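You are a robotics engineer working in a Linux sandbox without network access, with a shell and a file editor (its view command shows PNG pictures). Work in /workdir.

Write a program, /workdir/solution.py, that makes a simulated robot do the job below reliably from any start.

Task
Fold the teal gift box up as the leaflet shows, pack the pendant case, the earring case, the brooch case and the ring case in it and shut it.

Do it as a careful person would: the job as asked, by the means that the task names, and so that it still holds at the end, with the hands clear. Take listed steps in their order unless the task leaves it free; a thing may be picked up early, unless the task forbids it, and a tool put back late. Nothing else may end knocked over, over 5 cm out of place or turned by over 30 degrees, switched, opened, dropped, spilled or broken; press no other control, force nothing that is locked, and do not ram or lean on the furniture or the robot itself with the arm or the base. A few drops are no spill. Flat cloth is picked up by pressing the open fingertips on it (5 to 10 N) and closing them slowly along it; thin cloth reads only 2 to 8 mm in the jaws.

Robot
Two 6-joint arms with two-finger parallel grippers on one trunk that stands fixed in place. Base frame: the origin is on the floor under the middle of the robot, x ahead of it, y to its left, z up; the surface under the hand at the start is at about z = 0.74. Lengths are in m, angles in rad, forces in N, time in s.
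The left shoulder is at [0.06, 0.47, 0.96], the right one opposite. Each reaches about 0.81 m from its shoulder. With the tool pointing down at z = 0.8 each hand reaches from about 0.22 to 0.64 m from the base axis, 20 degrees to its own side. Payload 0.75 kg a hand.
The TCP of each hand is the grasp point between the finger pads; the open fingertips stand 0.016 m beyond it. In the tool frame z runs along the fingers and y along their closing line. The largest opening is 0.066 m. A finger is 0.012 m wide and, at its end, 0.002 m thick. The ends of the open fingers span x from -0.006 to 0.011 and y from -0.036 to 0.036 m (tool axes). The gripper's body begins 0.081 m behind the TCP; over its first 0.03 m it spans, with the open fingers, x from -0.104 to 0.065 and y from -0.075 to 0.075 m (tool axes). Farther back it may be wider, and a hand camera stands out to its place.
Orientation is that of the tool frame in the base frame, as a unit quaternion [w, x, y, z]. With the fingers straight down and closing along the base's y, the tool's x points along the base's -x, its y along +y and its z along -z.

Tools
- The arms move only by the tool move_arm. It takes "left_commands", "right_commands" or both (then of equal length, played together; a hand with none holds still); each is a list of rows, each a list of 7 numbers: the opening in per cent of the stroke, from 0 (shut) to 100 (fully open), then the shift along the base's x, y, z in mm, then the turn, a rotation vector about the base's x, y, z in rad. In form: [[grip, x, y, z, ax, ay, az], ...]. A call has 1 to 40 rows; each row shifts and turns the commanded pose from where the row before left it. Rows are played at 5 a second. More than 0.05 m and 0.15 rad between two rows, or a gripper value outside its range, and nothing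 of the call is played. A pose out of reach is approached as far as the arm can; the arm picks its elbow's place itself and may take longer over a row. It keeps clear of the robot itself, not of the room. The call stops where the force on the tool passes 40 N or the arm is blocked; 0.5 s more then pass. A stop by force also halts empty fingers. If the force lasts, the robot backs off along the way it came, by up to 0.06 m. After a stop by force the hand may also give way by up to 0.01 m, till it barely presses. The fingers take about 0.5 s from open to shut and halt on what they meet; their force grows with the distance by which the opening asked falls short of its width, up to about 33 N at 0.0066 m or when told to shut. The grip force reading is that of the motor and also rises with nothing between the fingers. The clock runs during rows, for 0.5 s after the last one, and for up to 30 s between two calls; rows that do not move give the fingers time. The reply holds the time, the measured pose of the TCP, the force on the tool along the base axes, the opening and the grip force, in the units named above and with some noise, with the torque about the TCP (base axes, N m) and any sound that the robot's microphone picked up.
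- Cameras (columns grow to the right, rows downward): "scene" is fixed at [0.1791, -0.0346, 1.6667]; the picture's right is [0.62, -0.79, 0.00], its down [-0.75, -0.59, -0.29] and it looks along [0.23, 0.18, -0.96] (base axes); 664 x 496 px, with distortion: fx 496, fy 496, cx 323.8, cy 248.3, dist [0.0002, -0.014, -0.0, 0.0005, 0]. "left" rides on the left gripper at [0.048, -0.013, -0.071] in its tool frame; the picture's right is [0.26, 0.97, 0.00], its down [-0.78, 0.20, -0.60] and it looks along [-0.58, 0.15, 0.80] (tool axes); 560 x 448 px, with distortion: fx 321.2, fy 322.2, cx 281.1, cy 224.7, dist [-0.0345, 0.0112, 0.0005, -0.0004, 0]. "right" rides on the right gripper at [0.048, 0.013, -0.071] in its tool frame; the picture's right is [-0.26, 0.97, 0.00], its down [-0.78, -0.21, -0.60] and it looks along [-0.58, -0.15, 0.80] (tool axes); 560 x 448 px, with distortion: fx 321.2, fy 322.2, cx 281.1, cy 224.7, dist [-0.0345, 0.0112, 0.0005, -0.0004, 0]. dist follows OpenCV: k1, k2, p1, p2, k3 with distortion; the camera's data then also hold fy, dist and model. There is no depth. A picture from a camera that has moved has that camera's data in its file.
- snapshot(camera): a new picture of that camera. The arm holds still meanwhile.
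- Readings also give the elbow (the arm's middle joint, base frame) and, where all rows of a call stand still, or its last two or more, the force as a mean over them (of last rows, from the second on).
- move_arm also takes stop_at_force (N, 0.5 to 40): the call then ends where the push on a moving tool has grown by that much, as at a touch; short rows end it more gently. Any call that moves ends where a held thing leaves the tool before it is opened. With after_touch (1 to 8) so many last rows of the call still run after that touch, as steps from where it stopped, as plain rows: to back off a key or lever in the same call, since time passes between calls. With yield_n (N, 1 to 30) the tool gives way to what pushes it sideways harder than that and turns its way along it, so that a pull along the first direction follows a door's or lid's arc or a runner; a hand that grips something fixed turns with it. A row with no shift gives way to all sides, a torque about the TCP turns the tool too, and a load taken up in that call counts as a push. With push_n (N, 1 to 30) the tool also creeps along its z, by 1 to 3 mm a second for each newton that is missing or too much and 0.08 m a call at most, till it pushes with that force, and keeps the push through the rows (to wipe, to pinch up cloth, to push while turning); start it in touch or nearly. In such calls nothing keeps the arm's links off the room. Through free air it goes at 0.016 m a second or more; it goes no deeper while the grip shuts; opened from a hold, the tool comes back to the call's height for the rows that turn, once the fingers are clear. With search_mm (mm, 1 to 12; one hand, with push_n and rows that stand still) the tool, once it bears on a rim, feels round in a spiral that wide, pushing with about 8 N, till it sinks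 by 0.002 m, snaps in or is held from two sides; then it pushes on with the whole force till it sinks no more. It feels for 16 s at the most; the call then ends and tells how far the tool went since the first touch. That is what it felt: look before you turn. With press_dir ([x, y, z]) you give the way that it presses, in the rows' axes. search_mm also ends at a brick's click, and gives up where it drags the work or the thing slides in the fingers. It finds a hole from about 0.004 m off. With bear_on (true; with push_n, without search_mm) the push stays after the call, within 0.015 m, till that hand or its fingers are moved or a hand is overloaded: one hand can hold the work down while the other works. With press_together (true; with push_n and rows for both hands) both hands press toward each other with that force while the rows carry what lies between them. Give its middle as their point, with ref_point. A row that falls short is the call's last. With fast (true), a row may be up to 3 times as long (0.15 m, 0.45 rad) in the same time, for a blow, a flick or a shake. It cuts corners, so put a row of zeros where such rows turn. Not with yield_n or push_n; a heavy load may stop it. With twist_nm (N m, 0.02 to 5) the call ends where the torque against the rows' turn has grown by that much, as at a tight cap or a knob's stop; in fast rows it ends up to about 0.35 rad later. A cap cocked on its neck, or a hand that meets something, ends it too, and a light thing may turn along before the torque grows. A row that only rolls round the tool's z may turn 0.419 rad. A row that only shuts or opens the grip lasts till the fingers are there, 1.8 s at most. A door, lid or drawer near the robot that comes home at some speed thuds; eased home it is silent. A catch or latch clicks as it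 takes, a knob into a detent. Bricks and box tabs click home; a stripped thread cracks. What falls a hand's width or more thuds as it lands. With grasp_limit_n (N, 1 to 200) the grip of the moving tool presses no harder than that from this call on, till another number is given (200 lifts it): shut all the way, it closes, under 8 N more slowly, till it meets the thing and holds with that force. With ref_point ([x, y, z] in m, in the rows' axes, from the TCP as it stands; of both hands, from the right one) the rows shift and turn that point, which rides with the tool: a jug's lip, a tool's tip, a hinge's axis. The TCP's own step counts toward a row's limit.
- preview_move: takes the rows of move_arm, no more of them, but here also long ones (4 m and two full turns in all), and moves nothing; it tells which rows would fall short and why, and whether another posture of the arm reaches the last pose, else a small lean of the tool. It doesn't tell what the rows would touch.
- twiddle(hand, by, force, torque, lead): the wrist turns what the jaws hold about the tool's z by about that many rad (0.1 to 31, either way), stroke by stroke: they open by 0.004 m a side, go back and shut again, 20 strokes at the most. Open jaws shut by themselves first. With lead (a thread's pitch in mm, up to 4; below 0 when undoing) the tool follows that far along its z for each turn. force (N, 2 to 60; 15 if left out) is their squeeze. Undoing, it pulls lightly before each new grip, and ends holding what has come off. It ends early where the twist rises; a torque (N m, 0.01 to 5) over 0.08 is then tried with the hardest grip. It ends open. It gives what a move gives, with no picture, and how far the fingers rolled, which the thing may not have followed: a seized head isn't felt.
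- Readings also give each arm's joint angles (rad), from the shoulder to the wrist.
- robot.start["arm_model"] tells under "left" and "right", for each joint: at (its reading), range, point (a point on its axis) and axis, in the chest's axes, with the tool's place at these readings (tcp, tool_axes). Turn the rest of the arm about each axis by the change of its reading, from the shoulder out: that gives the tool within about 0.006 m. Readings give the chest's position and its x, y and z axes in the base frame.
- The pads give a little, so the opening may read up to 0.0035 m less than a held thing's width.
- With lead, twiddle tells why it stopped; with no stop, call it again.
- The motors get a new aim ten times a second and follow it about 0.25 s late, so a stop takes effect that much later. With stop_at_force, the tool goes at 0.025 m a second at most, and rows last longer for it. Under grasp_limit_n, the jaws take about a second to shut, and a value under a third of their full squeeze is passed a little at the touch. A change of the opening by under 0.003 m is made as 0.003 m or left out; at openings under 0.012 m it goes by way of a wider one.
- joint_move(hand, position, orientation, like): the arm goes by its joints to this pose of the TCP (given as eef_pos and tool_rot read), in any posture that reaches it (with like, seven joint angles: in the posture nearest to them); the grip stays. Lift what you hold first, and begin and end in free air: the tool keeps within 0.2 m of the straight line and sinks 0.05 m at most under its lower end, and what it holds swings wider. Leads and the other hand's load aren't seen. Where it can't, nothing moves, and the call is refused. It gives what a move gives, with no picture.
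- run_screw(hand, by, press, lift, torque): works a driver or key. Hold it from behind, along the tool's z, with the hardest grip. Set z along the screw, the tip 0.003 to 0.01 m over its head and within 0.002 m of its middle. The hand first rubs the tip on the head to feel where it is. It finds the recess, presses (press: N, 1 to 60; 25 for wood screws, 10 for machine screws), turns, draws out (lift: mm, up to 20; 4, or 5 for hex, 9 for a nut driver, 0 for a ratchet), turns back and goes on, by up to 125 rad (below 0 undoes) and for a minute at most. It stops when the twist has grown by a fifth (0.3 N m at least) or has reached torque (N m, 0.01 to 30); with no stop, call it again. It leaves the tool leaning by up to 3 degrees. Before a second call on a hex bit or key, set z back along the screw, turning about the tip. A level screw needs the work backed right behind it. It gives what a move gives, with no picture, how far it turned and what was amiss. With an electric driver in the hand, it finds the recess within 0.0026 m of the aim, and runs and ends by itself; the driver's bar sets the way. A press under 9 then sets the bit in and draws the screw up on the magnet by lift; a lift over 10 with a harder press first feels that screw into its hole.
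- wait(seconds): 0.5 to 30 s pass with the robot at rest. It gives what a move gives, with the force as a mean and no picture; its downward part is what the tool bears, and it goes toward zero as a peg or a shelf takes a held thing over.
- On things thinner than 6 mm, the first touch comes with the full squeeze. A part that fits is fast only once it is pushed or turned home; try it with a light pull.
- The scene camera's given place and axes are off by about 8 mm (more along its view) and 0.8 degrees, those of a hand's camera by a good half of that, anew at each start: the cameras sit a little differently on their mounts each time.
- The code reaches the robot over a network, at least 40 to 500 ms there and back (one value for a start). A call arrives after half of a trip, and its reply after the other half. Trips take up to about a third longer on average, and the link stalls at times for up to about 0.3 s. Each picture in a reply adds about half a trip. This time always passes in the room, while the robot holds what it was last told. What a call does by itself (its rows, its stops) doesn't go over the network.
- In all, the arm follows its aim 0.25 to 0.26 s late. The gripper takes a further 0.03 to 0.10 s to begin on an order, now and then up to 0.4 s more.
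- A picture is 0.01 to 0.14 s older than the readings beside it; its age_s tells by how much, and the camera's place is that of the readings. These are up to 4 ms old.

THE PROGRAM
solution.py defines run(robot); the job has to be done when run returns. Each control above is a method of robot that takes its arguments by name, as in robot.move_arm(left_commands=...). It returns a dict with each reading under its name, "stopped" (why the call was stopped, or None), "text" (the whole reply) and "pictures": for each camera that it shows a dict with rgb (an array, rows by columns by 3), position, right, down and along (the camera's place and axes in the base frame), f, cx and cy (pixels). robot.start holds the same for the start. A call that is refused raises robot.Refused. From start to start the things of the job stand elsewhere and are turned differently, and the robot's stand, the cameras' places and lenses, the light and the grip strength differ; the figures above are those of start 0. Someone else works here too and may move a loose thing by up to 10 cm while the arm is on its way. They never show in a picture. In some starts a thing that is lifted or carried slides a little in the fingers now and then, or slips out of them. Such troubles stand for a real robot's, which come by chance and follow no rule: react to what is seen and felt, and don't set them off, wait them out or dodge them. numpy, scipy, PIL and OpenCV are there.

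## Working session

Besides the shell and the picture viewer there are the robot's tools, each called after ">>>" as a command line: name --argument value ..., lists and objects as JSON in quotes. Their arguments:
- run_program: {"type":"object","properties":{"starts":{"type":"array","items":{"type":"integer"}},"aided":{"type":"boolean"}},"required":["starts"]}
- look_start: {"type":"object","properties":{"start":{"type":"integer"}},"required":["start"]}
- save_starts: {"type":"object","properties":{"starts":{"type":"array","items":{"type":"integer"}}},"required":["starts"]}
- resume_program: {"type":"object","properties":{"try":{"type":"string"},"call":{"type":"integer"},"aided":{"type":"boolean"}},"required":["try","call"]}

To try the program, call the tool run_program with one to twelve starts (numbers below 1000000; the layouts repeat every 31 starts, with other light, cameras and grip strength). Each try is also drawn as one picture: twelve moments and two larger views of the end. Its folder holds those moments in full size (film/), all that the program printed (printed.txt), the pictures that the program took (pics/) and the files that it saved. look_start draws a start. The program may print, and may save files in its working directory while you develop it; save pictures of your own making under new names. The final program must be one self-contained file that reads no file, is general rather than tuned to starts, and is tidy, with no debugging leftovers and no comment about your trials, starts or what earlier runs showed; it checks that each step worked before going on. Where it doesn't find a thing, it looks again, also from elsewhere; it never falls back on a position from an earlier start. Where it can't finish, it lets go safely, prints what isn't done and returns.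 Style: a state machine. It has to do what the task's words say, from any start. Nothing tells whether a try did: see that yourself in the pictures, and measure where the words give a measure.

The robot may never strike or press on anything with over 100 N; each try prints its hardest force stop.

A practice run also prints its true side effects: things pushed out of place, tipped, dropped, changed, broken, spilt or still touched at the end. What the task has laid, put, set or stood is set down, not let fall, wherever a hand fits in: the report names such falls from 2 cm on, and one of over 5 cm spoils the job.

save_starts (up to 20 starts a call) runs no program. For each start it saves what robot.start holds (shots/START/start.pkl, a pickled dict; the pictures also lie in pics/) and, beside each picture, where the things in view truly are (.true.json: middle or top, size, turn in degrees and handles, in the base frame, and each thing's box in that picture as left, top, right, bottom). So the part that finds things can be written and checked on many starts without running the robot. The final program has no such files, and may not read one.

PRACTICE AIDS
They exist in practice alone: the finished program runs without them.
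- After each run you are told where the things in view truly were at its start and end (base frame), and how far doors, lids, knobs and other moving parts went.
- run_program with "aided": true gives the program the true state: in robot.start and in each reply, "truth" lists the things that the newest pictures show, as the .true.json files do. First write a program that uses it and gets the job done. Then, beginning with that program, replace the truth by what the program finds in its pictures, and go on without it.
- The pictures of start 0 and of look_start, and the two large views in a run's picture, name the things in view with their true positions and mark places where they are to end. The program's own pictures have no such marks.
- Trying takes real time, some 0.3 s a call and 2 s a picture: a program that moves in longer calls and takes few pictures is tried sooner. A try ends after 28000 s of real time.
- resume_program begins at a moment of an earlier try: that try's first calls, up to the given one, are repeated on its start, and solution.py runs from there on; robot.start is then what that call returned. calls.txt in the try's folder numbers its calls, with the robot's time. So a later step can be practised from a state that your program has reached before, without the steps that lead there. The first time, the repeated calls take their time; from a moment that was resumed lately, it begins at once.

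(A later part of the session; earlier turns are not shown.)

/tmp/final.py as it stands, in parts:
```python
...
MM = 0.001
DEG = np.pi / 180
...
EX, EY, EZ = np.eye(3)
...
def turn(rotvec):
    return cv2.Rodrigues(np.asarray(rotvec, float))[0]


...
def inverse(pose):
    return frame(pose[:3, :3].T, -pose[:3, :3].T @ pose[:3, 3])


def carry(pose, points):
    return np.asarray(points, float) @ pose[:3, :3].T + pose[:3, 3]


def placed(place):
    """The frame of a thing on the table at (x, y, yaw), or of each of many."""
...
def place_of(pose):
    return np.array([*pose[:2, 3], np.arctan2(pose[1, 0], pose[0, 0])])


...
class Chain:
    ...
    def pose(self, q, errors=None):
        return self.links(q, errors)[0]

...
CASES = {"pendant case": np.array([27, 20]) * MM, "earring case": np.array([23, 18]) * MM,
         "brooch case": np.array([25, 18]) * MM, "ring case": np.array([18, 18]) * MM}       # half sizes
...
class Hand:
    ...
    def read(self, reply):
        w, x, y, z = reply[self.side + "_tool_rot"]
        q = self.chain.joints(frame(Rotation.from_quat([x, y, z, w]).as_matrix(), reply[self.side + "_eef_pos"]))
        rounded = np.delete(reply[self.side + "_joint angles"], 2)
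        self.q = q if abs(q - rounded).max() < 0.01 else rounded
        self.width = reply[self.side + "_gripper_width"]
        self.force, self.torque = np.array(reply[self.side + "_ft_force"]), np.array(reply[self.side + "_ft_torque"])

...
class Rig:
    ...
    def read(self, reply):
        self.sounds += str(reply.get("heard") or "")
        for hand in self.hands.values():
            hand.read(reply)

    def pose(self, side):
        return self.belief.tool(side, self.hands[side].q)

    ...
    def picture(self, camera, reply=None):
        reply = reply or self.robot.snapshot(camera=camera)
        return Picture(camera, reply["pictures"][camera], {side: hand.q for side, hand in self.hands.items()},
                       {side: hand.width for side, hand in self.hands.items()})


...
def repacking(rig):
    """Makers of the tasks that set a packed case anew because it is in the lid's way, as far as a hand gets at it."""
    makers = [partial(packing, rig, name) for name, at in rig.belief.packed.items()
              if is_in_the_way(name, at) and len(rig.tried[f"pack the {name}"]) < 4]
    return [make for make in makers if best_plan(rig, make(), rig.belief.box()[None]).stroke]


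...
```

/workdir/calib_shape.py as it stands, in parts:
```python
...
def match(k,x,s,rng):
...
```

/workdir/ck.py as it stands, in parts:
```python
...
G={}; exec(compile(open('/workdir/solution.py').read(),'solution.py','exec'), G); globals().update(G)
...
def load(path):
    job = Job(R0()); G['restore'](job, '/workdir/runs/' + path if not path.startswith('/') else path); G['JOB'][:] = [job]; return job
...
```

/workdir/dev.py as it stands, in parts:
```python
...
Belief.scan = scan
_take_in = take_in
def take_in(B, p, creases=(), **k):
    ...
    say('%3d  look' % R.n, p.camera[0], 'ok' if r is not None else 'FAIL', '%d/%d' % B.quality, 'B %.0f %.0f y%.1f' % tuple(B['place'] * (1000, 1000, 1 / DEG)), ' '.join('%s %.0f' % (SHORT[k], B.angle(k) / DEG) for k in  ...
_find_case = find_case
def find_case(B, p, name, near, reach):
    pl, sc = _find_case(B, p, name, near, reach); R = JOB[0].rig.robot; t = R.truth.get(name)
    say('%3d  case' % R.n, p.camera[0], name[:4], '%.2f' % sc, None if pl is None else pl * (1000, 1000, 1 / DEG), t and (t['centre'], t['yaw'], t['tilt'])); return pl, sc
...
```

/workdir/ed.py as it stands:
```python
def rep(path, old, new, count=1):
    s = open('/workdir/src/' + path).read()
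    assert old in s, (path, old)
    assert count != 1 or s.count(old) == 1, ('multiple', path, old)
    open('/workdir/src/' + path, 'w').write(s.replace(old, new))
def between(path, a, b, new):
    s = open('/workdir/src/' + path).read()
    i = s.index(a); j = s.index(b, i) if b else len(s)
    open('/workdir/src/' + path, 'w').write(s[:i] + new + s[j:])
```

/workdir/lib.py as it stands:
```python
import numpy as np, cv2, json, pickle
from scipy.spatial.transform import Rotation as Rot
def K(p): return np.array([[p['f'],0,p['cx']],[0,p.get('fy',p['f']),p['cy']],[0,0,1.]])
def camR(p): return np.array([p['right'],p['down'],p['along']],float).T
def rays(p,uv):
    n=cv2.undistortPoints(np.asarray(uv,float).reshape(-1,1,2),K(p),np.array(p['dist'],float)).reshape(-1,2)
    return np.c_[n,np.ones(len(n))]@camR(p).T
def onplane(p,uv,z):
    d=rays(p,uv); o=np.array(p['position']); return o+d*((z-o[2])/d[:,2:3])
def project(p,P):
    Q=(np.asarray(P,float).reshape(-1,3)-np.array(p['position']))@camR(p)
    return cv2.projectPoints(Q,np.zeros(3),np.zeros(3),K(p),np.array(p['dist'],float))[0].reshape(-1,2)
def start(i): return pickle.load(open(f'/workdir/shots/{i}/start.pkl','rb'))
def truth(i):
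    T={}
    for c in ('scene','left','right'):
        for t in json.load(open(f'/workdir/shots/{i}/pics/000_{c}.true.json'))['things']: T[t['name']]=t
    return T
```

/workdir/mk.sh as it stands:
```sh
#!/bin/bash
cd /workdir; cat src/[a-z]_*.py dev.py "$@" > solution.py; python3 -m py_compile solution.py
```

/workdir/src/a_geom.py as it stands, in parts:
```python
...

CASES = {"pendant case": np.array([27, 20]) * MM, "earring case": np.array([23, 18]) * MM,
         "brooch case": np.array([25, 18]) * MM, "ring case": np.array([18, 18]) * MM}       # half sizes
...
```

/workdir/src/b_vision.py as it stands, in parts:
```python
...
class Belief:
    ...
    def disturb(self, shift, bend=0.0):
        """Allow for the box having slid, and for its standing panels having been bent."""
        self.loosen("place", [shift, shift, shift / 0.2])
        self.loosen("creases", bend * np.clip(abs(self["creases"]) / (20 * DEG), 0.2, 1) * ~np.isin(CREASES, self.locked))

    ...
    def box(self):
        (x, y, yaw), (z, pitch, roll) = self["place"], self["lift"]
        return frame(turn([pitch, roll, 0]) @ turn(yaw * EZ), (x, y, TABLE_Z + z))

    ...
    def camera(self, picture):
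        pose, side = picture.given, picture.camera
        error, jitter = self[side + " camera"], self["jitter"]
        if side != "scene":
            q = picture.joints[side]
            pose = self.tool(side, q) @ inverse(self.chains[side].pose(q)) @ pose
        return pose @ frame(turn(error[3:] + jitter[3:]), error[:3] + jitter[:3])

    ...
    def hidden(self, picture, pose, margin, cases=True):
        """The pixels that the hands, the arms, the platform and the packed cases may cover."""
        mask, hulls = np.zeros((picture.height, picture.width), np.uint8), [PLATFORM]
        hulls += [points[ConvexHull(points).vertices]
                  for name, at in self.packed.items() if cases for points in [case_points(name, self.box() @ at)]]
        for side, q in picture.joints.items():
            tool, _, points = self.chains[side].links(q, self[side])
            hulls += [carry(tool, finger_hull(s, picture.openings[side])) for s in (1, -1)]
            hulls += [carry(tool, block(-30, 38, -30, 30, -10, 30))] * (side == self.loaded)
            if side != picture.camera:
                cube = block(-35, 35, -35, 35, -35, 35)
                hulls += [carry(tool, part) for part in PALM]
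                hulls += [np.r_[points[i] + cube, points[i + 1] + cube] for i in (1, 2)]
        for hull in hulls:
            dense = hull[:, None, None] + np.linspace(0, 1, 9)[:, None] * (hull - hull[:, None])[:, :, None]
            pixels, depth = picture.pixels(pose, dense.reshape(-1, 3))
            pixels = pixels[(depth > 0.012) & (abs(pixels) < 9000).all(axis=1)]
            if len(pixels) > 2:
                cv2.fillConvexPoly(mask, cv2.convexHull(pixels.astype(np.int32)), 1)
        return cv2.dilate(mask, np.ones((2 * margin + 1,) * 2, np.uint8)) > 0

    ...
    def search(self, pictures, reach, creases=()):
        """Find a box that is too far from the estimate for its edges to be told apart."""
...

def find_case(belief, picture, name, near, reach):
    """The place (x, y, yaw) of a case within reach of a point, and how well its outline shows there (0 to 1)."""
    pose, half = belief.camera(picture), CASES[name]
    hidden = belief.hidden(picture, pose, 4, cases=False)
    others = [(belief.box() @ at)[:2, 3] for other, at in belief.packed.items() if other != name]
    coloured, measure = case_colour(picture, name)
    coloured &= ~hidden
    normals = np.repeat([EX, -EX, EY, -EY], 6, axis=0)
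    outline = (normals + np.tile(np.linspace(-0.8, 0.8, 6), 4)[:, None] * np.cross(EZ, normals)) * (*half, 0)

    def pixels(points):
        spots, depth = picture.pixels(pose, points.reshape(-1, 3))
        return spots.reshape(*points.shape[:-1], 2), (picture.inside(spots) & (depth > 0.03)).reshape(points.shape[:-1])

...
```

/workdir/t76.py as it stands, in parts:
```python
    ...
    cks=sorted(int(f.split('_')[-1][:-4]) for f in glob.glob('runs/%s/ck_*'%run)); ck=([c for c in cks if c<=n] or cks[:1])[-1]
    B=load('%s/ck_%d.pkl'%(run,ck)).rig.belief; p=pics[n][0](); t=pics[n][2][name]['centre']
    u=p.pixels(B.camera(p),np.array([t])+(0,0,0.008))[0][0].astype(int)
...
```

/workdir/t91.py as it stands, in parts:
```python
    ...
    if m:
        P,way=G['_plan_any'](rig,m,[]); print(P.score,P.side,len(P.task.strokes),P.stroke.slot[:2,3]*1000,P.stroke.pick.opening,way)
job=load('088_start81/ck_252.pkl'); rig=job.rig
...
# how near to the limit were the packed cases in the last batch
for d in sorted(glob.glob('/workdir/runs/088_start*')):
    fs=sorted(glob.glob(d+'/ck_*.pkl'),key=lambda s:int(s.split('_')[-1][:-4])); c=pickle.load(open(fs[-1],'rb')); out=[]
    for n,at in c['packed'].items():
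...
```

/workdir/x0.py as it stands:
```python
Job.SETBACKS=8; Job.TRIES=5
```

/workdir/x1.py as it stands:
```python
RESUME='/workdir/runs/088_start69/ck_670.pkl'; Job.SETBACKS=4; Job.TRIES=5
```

```bash
cd /workdir; cat > t92.py <<'EOF'
import sys,pickle,numpy as np
C=pickle.load(open('runs/089_start69/calls.pkl','rb'))
for n,name,kw,rep in C:
    if n>695: break
    t=rep.get('truth'); t=t['things'] if isinstance(t,dict) else t or []
    now={x['name']:x for x in t}
    if 'teal gift box' not in now: print(n,name); continue
    b=now['teal gift box']; a=np.radians(b['yaw']); R=np.array([[np.cos(a),np.sin(a)],[-np.sin(a),np.cos(a)]])
    out=[]
    for k in ('pendant case','earring case'):
        if k in now:
            x=now[k]; out.append((k[:4],(R@(np.array(x['centre'][:2])-b['centre'][:2])*1000).round().tolist(),round(x['centre'][2]*1000),x['tilt']))
    print(n,name,b['centre'],out,rep.get('left_gripper_width'),rep.get('left_eef_pos'),rep.get('left_ft_force'),rep.get('heard'))
EOF
python3 t92.py; cut -c1-210 runs/089_start69/log.txt | tail -n +41; ls runs/089_start69/; cat > t93.py <<'EOF'
from ck import *
job=load('088_start69/ck_670.pkl'); rig=job.rig
P,way=G['_plan_any'](rig,repacking(rig),[]); print(P.stroke.grasp.pose.round(3).tolist(),P.stroke.pick.pose.round(3).tolist(),P.stroke.slot.round(3).tolist(), rig.belief.packed['pendant case'].round(3).tolist())
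EOF
python3 t93.py
python3 -c "
import cv2,numpy as np
ims=[cv2.resize(cv2.imread('/workdir/runs/089_start69/o%d.jpg'%n),(480,384)) for n in (680,682,683,694)]
cv2.imwrite('/workdir/m.png',np.hstack(ims))"
```

```text
671 move_arm [0.306, 0.092, 0.741] [('pend', [37.0, -37.0], 751, 0), ('earr', [28.0, 26.0], 751, 0)] 0.0659 [0.3461, 0.0688, 0.8247] [-3.1, 5.1, 0.3] None
672 snapshot [0.306, 0.092, 0.741] [('pend', [37.0, -37.0], 751, 0), ('earr', [28.0, 26.0], 751, 0)] None None None None
673 move_arm [0.306, 0.092, 0.741] [('pend', [37.0, -37.0], 751, 0), ('earr', [28.0, 26.0], 751, 0)] 0.0628 [0.3491, 0.0688, 0.788] [0.2, -0.6, 1.6] None
674 move_arm [0.306, 0.092, 0.741] [('pend', [37.0, -37.0], 751, 0), ('earr', [28.0, 26.0], 751, 0)] 0.0628 [0.3477, 0.0694, 0.7838] [-3.1, 3.6, 0.4] None
675 move_arm [0.306, 0.092, 0.741] [('pend', [37.0, -37.0], 751, 0), ('earr', [28.0, 26.0], 751, 0)] 0.0628 [0.3495, 0.0692, 0.7845] [-4.5, 5.3, 1.3] None
676 move_arm [0.306, 0.092, 0.741] [('pend', [37.0, -37.0], 751, 0), ('earr', [28.0, 26.0], 751, 0)] 0.0628 [0.3511, 0.0675, 0.7896] [0.8, -1.7, -2.8] None
677 move_arm [0.308, 0.092, 0.741] [('pend', [37.0, -37.0], 751, 0), ('earr', [27.0, 26.0], 751, 0)] 0.0628 [0.3497, 0.0689, 0.7635] [-0.4, -0.1, 2.3] None
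678 move_arm [0.308, 0.092, 0.741] [('pend', [38.0, -37.0], 751, 0), ('earr', [28.0, 26.0], 751, 0)] 0.0519 [0.3499, 0.0687, 0.7628] [1.1, -1.9, 10.7] None
679 move_arm [0.308, 0.092, 0.741] [('pend', [31.0, -15.0], 804, 1), ('earr', [28.0, 26.0], 751, 0)] 0.0519 [0.3433, 0.0763, 0.8155] [2.9, -4.2, -1.3] None
680 snapshot [0.308, 0.092, 0.741] [('pend', [31.0, -15.0], 804, 1), ('earr', [28.0, 26.0], 751, 0)] None None None None
681 move_arm [0.308, 0.092, 0.741] [('pend', [30.0, -14.0], 883, 1), ('earr', [28.0, 26.0], 751, 0)] 0.0519 [0.3429, 0.0768, 0.8948] [0.3, 0.4, -4.4] None
682 snapshot [0.308, 0.092, 0.741] [('pend', [30.0, -14.0], 884, 1), ('earr', [28.0, 26.0], 751, 0)] None None None None
683 snapshot [0.308, 0.092, 0.741] [('pend', [30.0, -14.0], 884, 1), ('earr', [28.0, 26.0], 751, 0)] None None None None
684 move_arm [0.308, 0.092, 0.741] [('pend', [30.0, -14.0], 805, 1), ('earr', [28.0, 26.0], 751, 0)] 0.0519 [0.3428, 0.0765, 0.8164] [1.4, -1.5, 1.4] None
685 move_arm [0.308, 0.092, 0.741] [('pend', [32.0, -13.0], 804, 1), ('earr', [28.0, 26.0], 751, 0)] 0.0519 [0.3452, 0.0776, 0.8153] [-0.7, 1.4, 1.2] None
686 move_arm [0.308, 0.092, 0.741] [('pend', [33.0, -13.0], 803, 1), ('earr', [28.0, 26.0], 751, 0)] 0.0519 [0.3456, 0.0775, 0.8144] [-2.3, 3.4, 1.7] None
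687 move_arm [0.308, 0.092, 0.741] [('pend', [33.0, -13.0], 801, 1), ('earr', [28.0, 26.0], 751, 0)] 0.0519 [0.3455, 0.0776, 0.8126] [-2.8, 4.4, -0.1] None
688 move_arm [0.308, 0.092, 0.741] [('pend', [34.0, -17.0], 807, 1), ('earr', [28.0, 26.0], 751, 0)] 0.0519 [0.3466, 0.0739, 0.8181] [2.0, -4.8, -0.7] None
689 move_arm [0.307, 0.101, 0.741] [('pend', [30.0, -23.0], 752, 1), ('earr', [28.0, 7.0], 761, 90)] 0.0519 [0.3422, 0.0779, 0.7633] [1.1, -1.9, 9.4] None
690 move_arm [0.307, 0.101, 0.741] [('pend', [30.0, -23.0], 752, 1), ('earr', [28.0, 7.0], 761, 90)] 0.0519 [0.3422, 0.0779, 0.7633] [-2.0, 2.7, 5.0] None
691 move_arm [0.307, 0.101, 0.741] [('pend', [29.0, -22.0], 751, 0), ('earr', [28.0, 7.0], 761, 90)] 0.0601 [0.3418, 0.0788, 0.763] [-2.3, 2.4, -0.3] None
692 move_arm [0.307, 0.101, 0.741] [('pend', [29.0, -22.0], 751, 0), ('earr', [28.0, 7.0], 761, 90)] 0.0601 [0.3457, 0.0757, 0.8168] [-0.8, 0.9, -2.7] None
693 move_arm [0.307, 0.101, 0.741] [('pend', [29.0, -22.0], 751, 0), ('earr', [28.0, 7.0], 761, 90)] 0.0659 [0.2571, 0.1814, 0.8471] [0.8, -1.0, 2.7] None
694 snapshot [0.307, 0.101, 0.741] [('pend', [29.0, -22.0], 751, 0), ('earr', [28.0, 7.0], 761, 90)] None None None None
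695 move_arm [0.307, 0.101, 0.741] [('pend', [29.0, -22.0], 751, 0), ('earr', [28.0, 7.0], 761, 90)] 0.0659 [0.3074, 0.1876, 0.8475] [1.5, -0.5, 2.1] None
727   both r [ -1 -65  53] miss [-1.2  1.2  1.5] F [ 4  4 -3] w 0.0 | T 305 101 741 y4 t0 bk 86 lid 90 flap 88 Lw 96? Rw 100
728   f r [   0 -102   83] miss [-0.2  0.1  0. ] F [ 3  4 -3] w 0.0 | T 305 102 741 y4 t0 bk 86 lid 90 flap 88 Lw 96? Rw 100
734  look l ok 110/139 B 313 101 y3.7 lid 95 bk 88 flap 87 ['lid 102(0,0) bk 88(25,0) flap 87(0,0)'] | T 305 101 741 y4 t0 bk 87? lid 94 flap 86 Lw 96 Rw 100 
737  look r ok 159/167 B 313 102 y3.7 lid 91 bk 88 flap 87 ['lid 90(0,0) bk 90(37,0) flap 72(0,0)'] | T 305 101 741 y4 t0 bk 87 lid 94 flap 86 Lw 96 Rw 100 
737 == choose edge=205 t=1619 cpu=9 wall=09:00:00
END 738 {} [] Ls 89? Rs 90 LF 90? RF 90? LB 89 RB 89 fr 89? top 83? in 96? bk 87 lid 94 Lw 96 Rw 100 flap 86?
calls.pkl
calls.txt
ck_670.pkl
ck_699.pkl
ck_737.pkl
film
film.png
log.txt
o680.jpg
o682.jpg
o683.jpg
o694.jpg
o696.jpg
o699.jpg
o701.jpg
o714.jpg
o734.jpg
o737.jpg
pics
printed.txt
solution.py
[[-0.0, 1.0, 0.0, 0.0], [1.0, 0.0, 0.0, -0.004], [0.0, 0.0, -1.0, 0.026], [0.0, 0.0, 0.0, 1.0]] [[0.0, 1.0, 0.0, 0.0], [1.0, 0.0, 0.0, -0.004], [0.0, 0.0, -1.0, 0.026], [0.0, 0.0, 0.0, 1.0]] [[1.0, 0.0, 0.0, 0.034], [0.0, 1.0, 0.0, -0.022], [0.0, 0.0, 1.0, 0.0], [0.0, 0.0, 0.0, 1.0]] [[-1.0, 0.025, 0.001, 0.036], [-0.025, -1.0, 0.0, -0.037], [0.001, 0.0, 1.0, -0.0], [0.0, 0.0, 0.0, 1.0]]
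```

View /workdir/m.png

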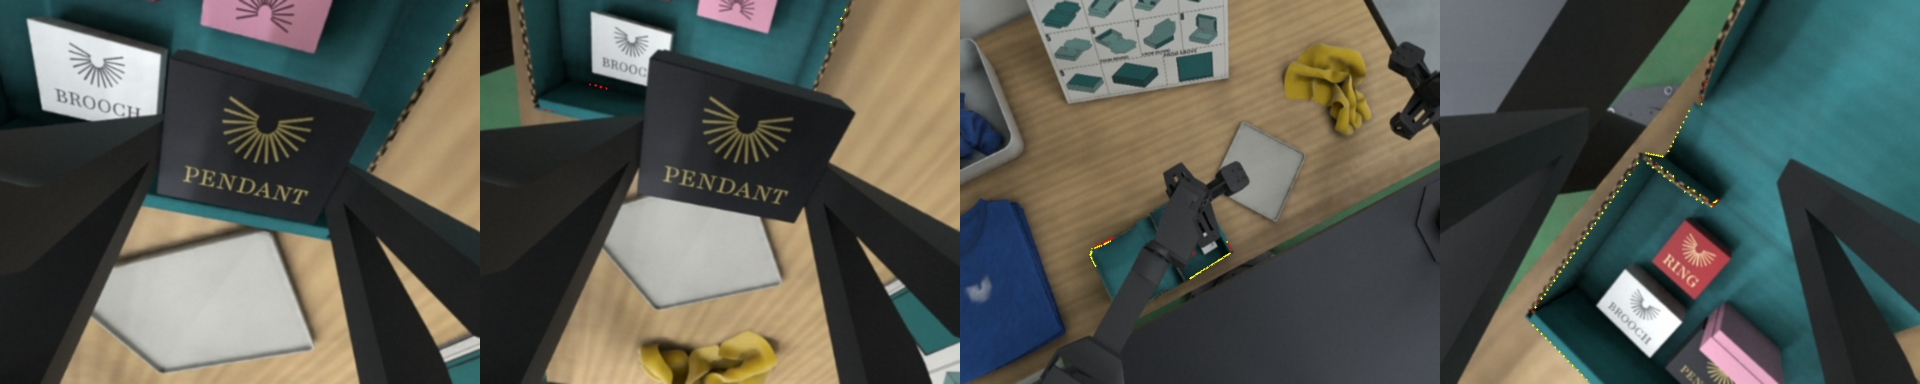

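```bash
cd /workdir; ls runs/088_start69/pics | sed -n '200,204p'; cat lib.py | head -40; sed -n 1,62p src/b_vision.py; grep -n -A6 "def placed\|def place_of" src/a_geom.py; grep -n "CASE_TOP =\|CASE_FOOT" src/a_geom.py | head -3
```

```text
637_left.png
645_left.json
645_left.png
647_left.json
647_left.png
import numpy as np, cv2, json, pickle
from scipy.spatial.transform import Rotation as Rot
def K(p): return np.array([[p['f'],0,p['cx']],[0,p.get('fy',p['f']),p['cy']],[0,0,1.]])
def camR(p): return np.array([p['right'],p['down'],p['along']],float).T
def rays(p,uv):
    n=cv2.undistortPoints(np.asarray(uv,float).reshape(-1,1,2),K(p),np.array(p['dist'],float)).reshape(-1,2)
    return np.c_[n,np.ones(len(n))]@camR(p).T
def onplane(p,uv,z):
    d=rays(p,uv); o=np.array(p['position']); return o+d*((z-o[2])/d[:,2:3])
def project(p,P):
    Q=(np.asarray(P,float).reshape(-1,3)-np.array(p['position']))@camR(p)
    return cv2.projectPoints(Q,np.zeros(3),np.zeros(3),K(p),np.array(p['dist'],float))[0].reshape(-1,2)
def start(i): return pickle.load(open(f'/workdir/shots/{i}/start.pkl','rb'))
def truth(i):
    T={}
    for c in ('scene','left','right'):
        for t in json.load(open(f'/workdir/shots/{i}/pics/000_{c}.true.json'))['things']: T[t['name']]=t
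    return T


# ---------------------------------------------------------------- pictures

class Picture:
    """A picture with the lens distortion taken out, and the arm's joints when it was taken."""

    def __init__(self, camera, data, joints, openings):
        self.camera, self.joints, self.openings = camera, joints, openings
        self.focal = np.array([data["f"], data.get("fy", data["f"])])
        self.centre = np.array([data["cx"], data["cy"]])
        axes = Rotation.from_matrix(np.array([data["right"], data["down"], data["along"]], float).T)
        self.given = frame(axes.as_matrix(), data["position"])
        lens = np.array([[self.focal[0], 0, self.centre[0]], [0, self.focal[1], self.centre[1]], [0, 0, 1]])
        self.height, self.width = data["rgb"].shape[:2]
        maps = cv2.initUndistortRectifyMap(lens, np.array(data.get("dist", np.zeros(5)), float), None, lens,
                                           (self.width, self.height), cv2.CV_32FC1)
        rgb = cv2.remap(np.asarray(data["rgb"], np.float32), *maps, cv2.INTER_LINEAR, borderMode=cv2.BORDER_REPLICATE)
        self.rgb = cv2.GaussianBlur(rgb, (0, 0), 0.7)
        red, green, blue = np.moveaxis(self.rgb, 2, 0)
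        self.teal = green - 1.1 * red - np.maximum(0, blue - 1.15 * green)
        self.is_teal = (green > 1.45 * red + 4) & (green > 0.78 * blue) & (blue > 0.6 * green)
        share = self.teal / (green + 8)
        self.level, usual = np.median(np.c_[self.teal[self.is_teal], share[self.is_teal]].tolist() or [(30, 0.6)], axis=0)
        self.evidence = np.where(self.is_teal, np.clip(4 * share / usual - 2.4, -1, 1), -1)

    def pixels(self, pose, points):
        """Where points fall in the picture from this camera pose, and their depths."""
        local = carry(inverse(pose), points)
        return local[:, :2] / np.maximum(local[:, 2:], 1e-3) * self.focal + self.centre, local[:, 2]

    def rays(self, pose, pixels):
        """Directions through pixels, scaled to a depth of one."""
        return np.c_[(pixels - self.centre) / self.focal, np.ones(len(pixels))] @ pose[:3, :3].T

    def inside(self, pixels, margin=3):
        return ((pixels > margin) & (pixels < (self.width - 1 - margin, self.height - 1 - margin))).all(axis=1)

    def at(self, image, pixels):
        index = np.clip(np.round(pixels), 0, (self.width - 1, self.height - 1)).astype(int)
        return image[index[..., 1], index[..., 0]]

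    def slopes(self, pose, points, across):
        """How far each point's pixel moves along `across` per metre that the point moves."""
        local = carry(inverse(pose), points)
        weighed = across * self.focal / local[:, 2:]
        return np.c_[weighed, -(weighed * local[:, :2]).sum(axis=1) / local[:, 2]] @ pose[:3, :3].T

    def falling_edges(self, image, pixels, across, reach, least):
        """Where the image falls most steeply along `across`, near each pixel, and if it does at all."""
        steps = np.arange(-np.ceil(reach.max()) - 1.5, np.ceil(reach.max()) + 1.6, 0.5)
        spots = pixels[:, None] + steps[None, :, None] * across[:, None]
        profile = map_coordinates(image, [spots[..., 1], spots[..., 0]], order=1, mode="nearest")
        fall, steps = profile[:, :-4] - profile[:, 4:], steps[2:-2]
        peak = (fall[:, 1:-1] >= fall[:, :-2]) & (fall[:, 1:-1] > fall[:, 2:])
        off = abs(steps[1:-1]) / reach[:, None]
        merit = np.where(peak & (off <= 1), np.sqrt(np.maximum(fall[:, 1:-1], 0)) * (1 - 0.6 * off), 0)
        best, row = merit.argmax(axis=1) + 1, np.arange(len(pixels))
        before, top, after = fall[row, best - 1], fall[row, best], fall[row, best + 1]
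        offset = steps[best] + 0.25 * np.clip((before - after) / np.minimum(before - 2 * top + after, -1e-3), -1, 1)
        return offset, (merit.max(axis=1) > 0) & (top > least)

56:def placed(place):
57-    """The frame of a thing on the table at (x, y, yaw), or of each of many."""
58-    place = np.asarray(place, float)
59-    out = np.zeros(place.shape[:-1] + (4, 4)) + frame(pos=(0, 0, TABLE_Z))
60-    out[..., :2, 3] = place[..., :2]
61-    out[..., 0, 0] = out[..., 1, 1] = np.cos(place[..., 2])
62-    out[..., 1, 0], out[..., 0, 1] = np.sin(place[..., 2]), -np.sin(place[..., 2])
--
66:def place_of(pose):
67-    return np.array([*pose[:2, 3], np.arctan2(pose[1, 0], pose[0, 0])])
68-
69-
70-def spread_over(frames, points):
71-    """Points of one frame, for each of many places of that frame."""
72-    return points @ np.swapaxes(frames[:, :3, :3], 1, 2) + frames[:, None, :3, 3]
342:CASE_FOOT, CASE_TOP = 3.5 * MM, 20.5 * MM  # over the table, on the tray as on the floor of the box
350:    return carry(pose, [(*(CASES[name] * (x, y)), z) for x, y, z in product(shares, shares, (CASE_FOOT, CASE_TOP))])
```

```bash
cd /workdir; cat > e2.py <<'EOF'
from ed import *
rep('b_vision.py','* (side == self.loaded)','* (cases and side == self.loaded)')
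rep('b_vision.py','the platform and the packed cases may cover','the platform and the packed or carried cases may cover')
rep('b_vision.py','''def find_case(belief, picture, name, near, reach):
    """The place (x, y, yaw) of a case within reach of a point, and how well its outline shows there (0 to 1)."""
    pose, half = belief.camera(picture), CASES[name]
    hidden = belief.hidden(picture, pose, 4, cases=False)
    others = [(belief.box() @ at)[:2, 3] for other, at in belief.packed.items() if other != name]
''','''def find_case(belief, picture, name, near, reach, held=None):
    """The place (x, y, yaw) of a case within reach of a point, and how well its outline shows there (0 to 1).

    For a case in the fingers, these count from the frame in which it is thought to be held.
    """
    pose, half = belief.camera(picture), CASES[name]
    hidden = belief.hidden(picture, pose, 4, cases=False)
    others = [(belief.box() @ at)[:2, 3] for other, at in belief.packed.items() if other != name]
    if held is not None:
        pose, others = placed((0, 0, 0)) @ inverse(held) @ pose, []
''')
EOF
python3 e2.py; sed -i 's/^def find_case(B, p, name, near, reach):/def find_case(B, p, name, near, reach, held=None):/; s/_find_case(B, p, name, near, reach);/_find_case(B, p, name, near, reach, held);/' dev.py; ./mk.sh x0.py
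cat > t94.py <<'EOF'
from ck import *
import glob,json,re,os
from multiprocessing import Pool
def pic(rig,d,n,cam):
    j=json.load(open('%s/pics/%03d_%s.json'%(d,n,cam))); j['rgb']=cv2.imread('%s/pics/%03d_%s.png'%(d,n,cam))[...,::-1]
    return rig.picture(cam,{'pictures':{cam:j}})
def one(d):
    out=[]; L=open(d+'/log.txt').read().split('\n'); C={c[0]:c for c in pickle.load(open(d+'/calls.pkl','rb'))}
    for i,l in enumerate(L):
        m=re.match(r' *(\d+) PLAN \d+s pack the (\w+ case) (\w+) (\S+) \[\] \[\]  $',l)
        if not m or 'PLAN' in L[i+1]: continue
        name,side=m[2],m[3]
        try:
            if 'case' not in L[i+1] or 'grip' not in L[i+2] or 'look' not in L[i+3]: continue
            n0,ng,n1=[int(L[i+k].split()[0]) for k in (1,2,3)]
            ck=max(k for k in (int(f.split('_')[-1][:-4]) for f in glob.glob(d+'/ck_*.pkl')) if k<=int(m[1]))
            job=load('%s/ck_%d.pkl'%(d,ck)); rig=job.rig; B=rig.belief
            rig.read(C[n0-1][3]); p=pic(rig,d,n0,side); pl=np.array([float(x) for x in re.search(r'\[([^\]]+)\]',L[i+1])[1].split()])*(MM,MM,DEG)
            rig.read(C[ng][3]); inhand=inverse(rig.pose(side))@placed(pl)
            rig.read(C[n1-1][3]); p=pic(rig,d,n1,side); B.loaded=side; B.disturb(1.5*MM); ok=G['_take_in'](B,p,searches=())
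            held=rig.pose(side)@inhand; t0=time.time(); pl,sc=G['_find_case'](B,p,name,(0,0),0.018,held); t0=time.time()-t0
            t=C[n1][3]['truth']; t=t['things'] if isinstance(t,dict) else t; T={x['name']:x for x in t}; b=T['teal gift box']; x=T[name]
            tr=turn(-b['yaw']*DEG*EZ)@(np.array(x['centre'])-b['centre']); ty=(x['yaw']-b['yaw'])
            def err(F):
                F=inverse(B.box())@F; c=carry(F,np.array([0,0,.012])); return [*((c-tr-(0,0,.001))*1000).round().astype(int).tolist(),round((place_of(F)[2]/DEG-ty+45)%90-45)]
            out.append('%s %d %s %s box%s nominal %s seen %s sc %.2f tilt %s off %s %.1fs'%(d[-7:],n1,name[:4],side[0],ok is not None,err(held),err(held@inverse(placed((0,0,0)))@placed(pl)) if sc else None,sc,x['tilt'],None if not sc else (pl*(1000,1000,1/DEG)).round(),t0))
        except Exception as e: out.append(repr(e))
    return out
with Pool(6) as P:
    for o in P.map(one,sorted(glob.glob('/workdir/runs/088_start*'))+['/workdir/runs/089_start69']): print('\n'.join(o))
EOF
OMP_NUM_THREADS=1 timeout 200 python3 t94.py
```

```text
FileNotFoundError(2, 'No such file or directory')
FileNotFoundError(2, 'No such file or directory')
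FileNotFoundError(2, 'No such file or directory')
FileNotFoundError(2, 'No such file or directory')
FileNotFoundError(2, 'No such file or directory')
FileNotFoundError(2, 'No such file or directory')
FileNotFoundError(2, 'No such file or directory')
FileNotFoundError(2, 'No such file or directory')
FileNotFoundError(2, 'No such file or directory')
FileNotFoundError(2, 'No such file or directory')
FileNotFoundError(2, 'No such file or directory')
FileNotFoundError(2, 'No such file or directory')
FileNotFoundError(2, 'No such file or directory')
FileNotFoundError(2, 'No such file or directory')
FileNotFoundError(2, 'No such file or directory')
FileNotFoundError(2, 'No such file or directory')
FileNotFoundError(2, 'No such file or directory')
FileNotFoundError(2, 'No such file or directory')
FileNotFoundError(2, 'No such file or directory')
FileNotFoundError(2, 'No such file or directory')
FileNotFoundError(2, 'No such file or directory')
FileNotFoundError(2, 'No such file or directory')
FileNotFoundError(2, 'No such file or directory')
FileNotFoundError(2, 'No such file or directory')
FileNotFoundError(2, 'No such file or directory')
FileNotFoundError(2, 'No such file or directory')
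FileNotFoundError(2, 'No such file or directory')
FileNotFoundError(2, 'No such file or directory')
FileNotFoundError(2, 'No such file or directory')
FileNotFoundError(2, 'No such file or directory')
FileNotFoundError(2, 'No such file or directory')
FileNotFoundError(2, 'No such file or directory')
FileNotFoundError(2, 'No such file or directory')
FileNotFoundError(2, 'No such file or directory')
FileNotFoundError(2, 'No such file or directory')
FileNotFoundError(2, 'No such file or directory')
FileNotFoundError(2, 'No such file or directory')
FileNotFoundError(2, 'No such file or directory')
FileNotFoundError(2, 'No such file or directory')

FileNotFoundError(2, 'No such file or directory')
FileNotFoundError(2, 'No such file or directory')
FileNotFoundError(2, 'No such file or directory')
FileNotFoundError(2, 'No such file or directory')
FileNotFoundError(2, 'No such file or directory')
FileNotFoundError(2, 'No such file or directory')
FileNotFoundError(2, 'No such file or directory')
FileNotFoundError(2, 'No such file or directory')
FileNotFoundError(2, 'No such file or directory')
FileNotFoundError(2, 'No such file or directory')
FileNotFoundError(2, 'No such file or directory')
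FileNotFoundError(2, 'No such file or directory')
FileNotFoundError(2, 'No such file or directory')
FileNotFoundError(2, 'No such file or directory')
FileNotFoundError(2, 'No such file or directory')
```

```bash
cd /workdir; ls runs/088_start69/pics | grep png | tr '\n' ' ' | cut -c1-900; echo; ls runs/089_start69/pics | tr '\n' ' '; grep -n "pics" *.py | cut -c1-200 | tail -5
```

```text
000_left.png 000_right.png 000_scene.png 007_right.png 009_right.png 012_right.png 016_right.png 019_right.png 023_left.png 026_left.png 029_left.png 031_left.png 036_left.png 040_scene.png 041_scene.png 044_right.png 046_left.png 074_left.png 078_right.png 085_left.png 101_left.png 104_left.png 127_scene.png 129_left.png 131_left.png 148_left.png 150_left.png 157_right.png 169_right.png 171_left.png 178_right.png 192_right.png 194_right.png 201_left.png 214_left.png 216_scene.png 218_left.png 226_left.png 230_right.png 236_left.png 249_left.png 252_scene.png 254_left.png 262_left.png 266_right.png 272_left.png 285_left.png 287_left.png 307_left.png 310_right.png 313_left.png 319_right.png 332_right.png 335_left.png 346_left.png 349_right.png 351_scene.png 353_left.png 360_left.png 363_right.png 375_left.png 406_left.png 408_scene.png 410_left.png 417_left.png 419_left.png 421_left.png 4

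730_left.json 730_left.png 732_left.json 732_left.png 740_left.json 740_left.png 742_left.json 742_left.png 743_scene.json 743_scene.png 754_left.json 754_left.png 756_left.json 756_left.png 759_right.json 759_right.png 761_right.json 761_right.png 774_right.json 774_right.png 795_left.json 795_left.png 798_right.json 798_right.png t86.py:7:    starts,pics,C=pictures_of(run); room=Room(); out=[]; T={}
t86.py:8:    for n in sorted(pics):
t86.py:10:        p=pics[n][0](); T=pics[n][2]; B.restore(st)
t86.py:13:    for n in pics: T={**pics[n][2],**T}
t94.py:5:    j=json.load(open('%s/pics/%03d_%s.json'%(d,n,cam))); j['rgb']=cv2.imread('%s/pics/%03d_%s.png'%(d,n,cam))[...,::-1]
```

```bash
cd /workdir; python3 - <<'EOF'
s=open('t94.py').read()
s=s.replace('''    j=json.load(open('%s/pics/%03d_%s.json'%(d,n,cam))); j['rgb']=cv2.imread('%s/pics/%03d_%s.png'%(d,n,cam))[...,::-1]
''','''    snaps=[c[0] for c in pickle.load(open(d+'/calls.pkl','rb')) if c[1]=='snapshot']
    fs=sorted((f for f in glob.glob(d+'/pics/*.png') if not os.path.basename(f).startswith('000')),key=lambda f:int(os.path.basename(f).split('_')[0]))[-len(snaps):]
    f=fs[snaps.index(n)]; assert cam in f
    j=json.load(open(f[:-3]+'json')); j['rgb']=cv2.imread(f)[...,::-1]
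''')
open('t94.py','w').write(s)
EOF
OMP_NUM_THREADS=1 timeout 200 python3 t94.py | uniq
```

```text
tart101 575 pend r boxTrue nominal [0, 2, -2, 0] seen [6, -1, -2, 6] sc 0.62 tilt 1 off [-5.  4. 96.] 0.1s
tart101 597 earr r boxTrue nominal [1, -1, -2, 1] seen [4, -3, -2, 4] sc 0.68 tilt 0 off [-3.  2. 94.] 0.1s
tart101 643 broo r boxTrue nominal [1, 1, -2, 1] seen [0, 1, -2, 0] sc 0.62 tilt 0 off [-1. -0. -1.] 0.0s
tart101 664 ring r boxTrue nominal [1, 0, -2, 1] seen [1, 1, -2, 6] sc 0.58 tilt 0 off [ 1. -2. 95.] 0.1s
tart121 566 pend r boxTrue nominal [1, 2, 0, 0] seen [7, -3, 0, 4] sc 0.62 tilt 0 off [-6.  5. 95.] 0.1s
tart121 600 earr r boxFalse nominal [-66, 19, -1, -19] seen [-62, 32, -1, 5] sc 0.88 tilt 1 off [  2. -13.  24.] 0.1s
tart121 644 earr r boxFalse nominal [-1, 7, -1, -22] seen [-1, -4, -1, 7] sc 0.65 tilt 1 off [  4. -10.  29.] 0.1s
tart121 670 broo r boxFalse nominal [-1, 0, -2, 0] seen [8, 1, -2, 14] sc 0.62 tilt 0 off [  9.   0. 104.] 0.1s
tart121 696 ring r boxFalse nominal [-2, 0, -1, -1] seen [-2, 10, -1, 11] sc 0.59 tilt 0 off [ 0. 10. 11.] 0.1s
start39 578 pend r boxTrue nominal [3, 4, -3, 1] seen [2, 4, -3, 1] sc 0.62 tilt 1 off [ 1. -0.  1.] 0.1s
start39 617 earr r boxTrue nominal [4, 0, -3, 1] seen [-5, 0, -3, 14] sc 0.62 tilt 0 off [  9.   0. 103.] 0.1s
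start39 639 broo r boxTrue nominal [0, 3, -1, 1] seen [-9, -3, -1, 19] sc 0.68 tilt 1 off [ -9.  -6. 108.] 0.1s
start39 663 ring r boxFalse nominal [-35, 41, -3, 5] seen [-35, 42, -3, 6] sc 0.67 tilt 1 off [-0.  1. 92.] 0.0s
start39 708 ring r boxFalse nominal [0, 29, -1, -5] seen [0, 30, -1, -4] sc 0.67 tilt 1 off [-1.  0. 91.] 0.0s
start39 737 ring r boxTrue nominal [-2, 0, -2, 1] seen [0, 2, -2, 5] sc 0.58 tilt 0 off [ 2. -2. 94.] 0.1s
start41 570 pend r boxTrue nominal [2, 2, -1, 0] seen [2, 2, -1, 2] sc 0.58 tilt 0 off [ 0. -0.  1.] 0.1s
start41 592 earr r boxFalse nominal [-1, 1, 0, 0] seen [-1, 0, 0, 4] sc 0.51 tilt 0 off [ 0. -1.  4.] 0.1s
start41 628 broo r boxTrue nominal [2, -1, 0, 1] seen [4, -5, 0, 6] sc 0.70 tilt 1 off [-2.  4. 96.] 0.1s
start41 651 ring r boxTrue nominal [4, 2, -1, 0] seen [2, 1, -1, 7] sc 0.62 tilt 0 off [2. 0. 7.] 0.1s
start42 573 pend r boxTrue nominal [2, 0, -1, 0] seen [8, -5, -1, 5] sc 0.71 tilt 0 off [ 6. -5. 95.] 0.1s
start42 595 earr r boxTrue nominal [-2, 0, 1, 0] seen [1, -6, 1, 5] sc 0.67 tilt 1 off [-3.  6. 95.] 0.1s
start42 631 broo r boxTrue nominal [0, 1, -1, 0] seen [-1, -1, -1, 0] sc 0.62 tilt 1 off [-1. -2.  0.] 0.1s
start42 650 ring r boxTrue nominal [0, 1, -1, -1] seen [0, 0, -1, -1] sc 0.71 tilt 0 off [ 1. -0. 91.] 0.1s
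start43 681 pend r boxTrue nominal [-3, -1, -1, 0] seen [0, -1, -1, 0] sc 0.58 tilt 0 off [-3. -1. -0.] 0.0s
start43 706 earr r boxTrue nominal [1, 1, -1, 0] seen [4, -3, -1, 6] sc 0.58 tilt 0 off [-4.  4. 96.] 0.1s
start43 725 broo r boxTrue nominal [-3, 2, 0, 0] seen [2, -6, 0, -2] sc 0.70 tilt 1 off [-5.  8. 88.] 0.1s
start43 749 ring r boxTrue nominal [0, 1, -1, -1] seen [0, -15, -1, 12] sc 0.58 tilt 1 off [-15.  -0.  12.] 0.1s
start60 547 pend r boxTrue nominal [-2, -2, 0, -2] seen [-1, 0, 0, 0] sc 0.58 tilt 1 off [1. 1. 2.] 0.1s
start60 570 earr r boxTrue nominal [-6, -2, 0, -1] seen [2, -5, 0, 4] sc 0.65 tilt 0 off [ 8. -3. 94.] 0.1s
start60 604 broo r boxTrue nominal [3, 0, 0, 0] seen [2, -7, 0, 6] sc 0.66 tilt 1 off [ 0.  7. 96.] 0.1s
start60 626 ring r boxTrue nominal [2, 0, 0, -1] seen [1, -2, 0, 4] sc 0.54 tilt 1 off [ 1.  2. 95.] 0.0s
start63 565 pend r boxTrue nominal [5, 2, -2, 1] seen [5, -2, -2, 5] sc 0.62 tilt 0 off [-0.  4. 94.] 0.1s
start63 590 earr r boxTrue nominal [2, 3, -2, -1] seen [0, 2, -2, 5] sc 0.69 tilt 0 off [2. 0. 6.] 0.1s
start63 624 broo r boxTrue nominal [0, 0, -2, -1] seen [0, -4, -2, 6] sc 0.67 tilt 0 off [ 0.  4. 97.] 0.1s
start63 649 ring r boxTrue nominal [-1, 0, -2, 1] seen [1, 3, -2, 4] sc 0.62 tilt 0 off [-3. -3. 94.] 0.0s
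start69 567 pend r boxTrue nominal [-1, 23, -3, 5] seen [7, 5, -2, -3] sc 0.42 tilt 1 off [-8. 17. 83.] 0.1s
start69 592 earr l boxFalse nominal [1, -3, 0, -1] seen [0, -1, 0, -3] sc 0.71 tilt 0 off [ 1. -1. -2.] 0.1s
start69 629 broo r boxFalse nominal [1, -1, -1, 0] seen [0, -2, -1, -1] sc 0.62 tilt 1 off [-2. -1. -1.] 0.0s
start69 654 ring l boxFalse nominal [3, -4, -1, 0] seen None sc 0.00 tilt 1 off None 0.0s

start90 581 pend r boxTrue nominal [3, -1, -1, 0] seen [-1, -5, -1, 19] sc 0.64 tilt 1 off [  4.   4. 109.] 0.1s
start90 641 earr r boxFalse nominal [-54, 16, -2, -26] seen [-54, 26, -2, -3] sc 0.81 tilt 1 off [  4. -10.  22.] 0.1s
start90 682 earr r boxFalse nominal [-2, 14, -3, -22] seen [3, 3, -3, 31] sc 0.65 tilt 5 off [  8.  -8. 143.] 0.0s
start90 708 broo r boxFalse nominal [1, 1, 1, 0] seen [-1, -1, 1, 0] sc 0.71 tilt 0 off [-2. -1.  0.] 0.0s
start90 734 ring r boxFalse nominal [-1, 0, 0, 1] seen [-12, 0, 0, -4] sc 0.64 tilt 0 off [-0. 11. 85.] 0.0s
start96 619 pend l boxFalse nominal [2, -2, 0, 1] seen [-1, -1, 0, 0] sc 0.71 tilt 1 off [ 3. -1. -0.] 0.1s
start96 647 earr l boxTrue nominal [2, 2, 0, 0] seen [1, 0, 0, 0] sc 0.67 tilt 0 off [ 1.  1. -1.] 0.0s
start96 686 broo r boxFalse nominal [-2, -1, -1, -1] seen [-1, -1, -1, 1] sc 0.61 tilt 0 off [ 0. -0.  2.] 0.0s
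start96 713 broo r boxFalse nominal [-2, 2, -2, 1] seen [-3, -1, -2, 2] sc 0.62 tilt 0 off [-1. -3.  1.] 0.0s
start96 756 broo r boxTrue nominal [-1, -1, -2, 0] seen [0, -3, -2, 5] sc 0.64 tilt 0 off [-1.  2. 95.] 0.0s
start96 781 ring l boxFalse nominal [-33, 1, -1, -7] seen [-34, -1, -1, -8] sc 0.70 tilt 1 off [ 2. -1. 90.] 0.0s
start96 810 ring l boxFalse nominal [-5, 0, -1, 0] seen None sc 0.00 tilt 1 off None 0.0s
start96 840 ring l boxFalse nominal [-81, -1, -1, -26] seen [-82, -3, -1, -29] sc 0.67 tilt 0 off [-0. -2. 87.] 0.0s
start96 871 ring l boxFalse nominal [-1, 3, -1, 2] seen [1, 0, -1, -3] sc 0.46 tilt 1 off [ 3.  3. 85.] 0.0s
start69 680 pend l boxFalse nominal [3, -4, 0, 0] seen [1, 1, 0, 0] sc 0.67 tilt 1 off [ 2. -5.  0.] 0.1s
```

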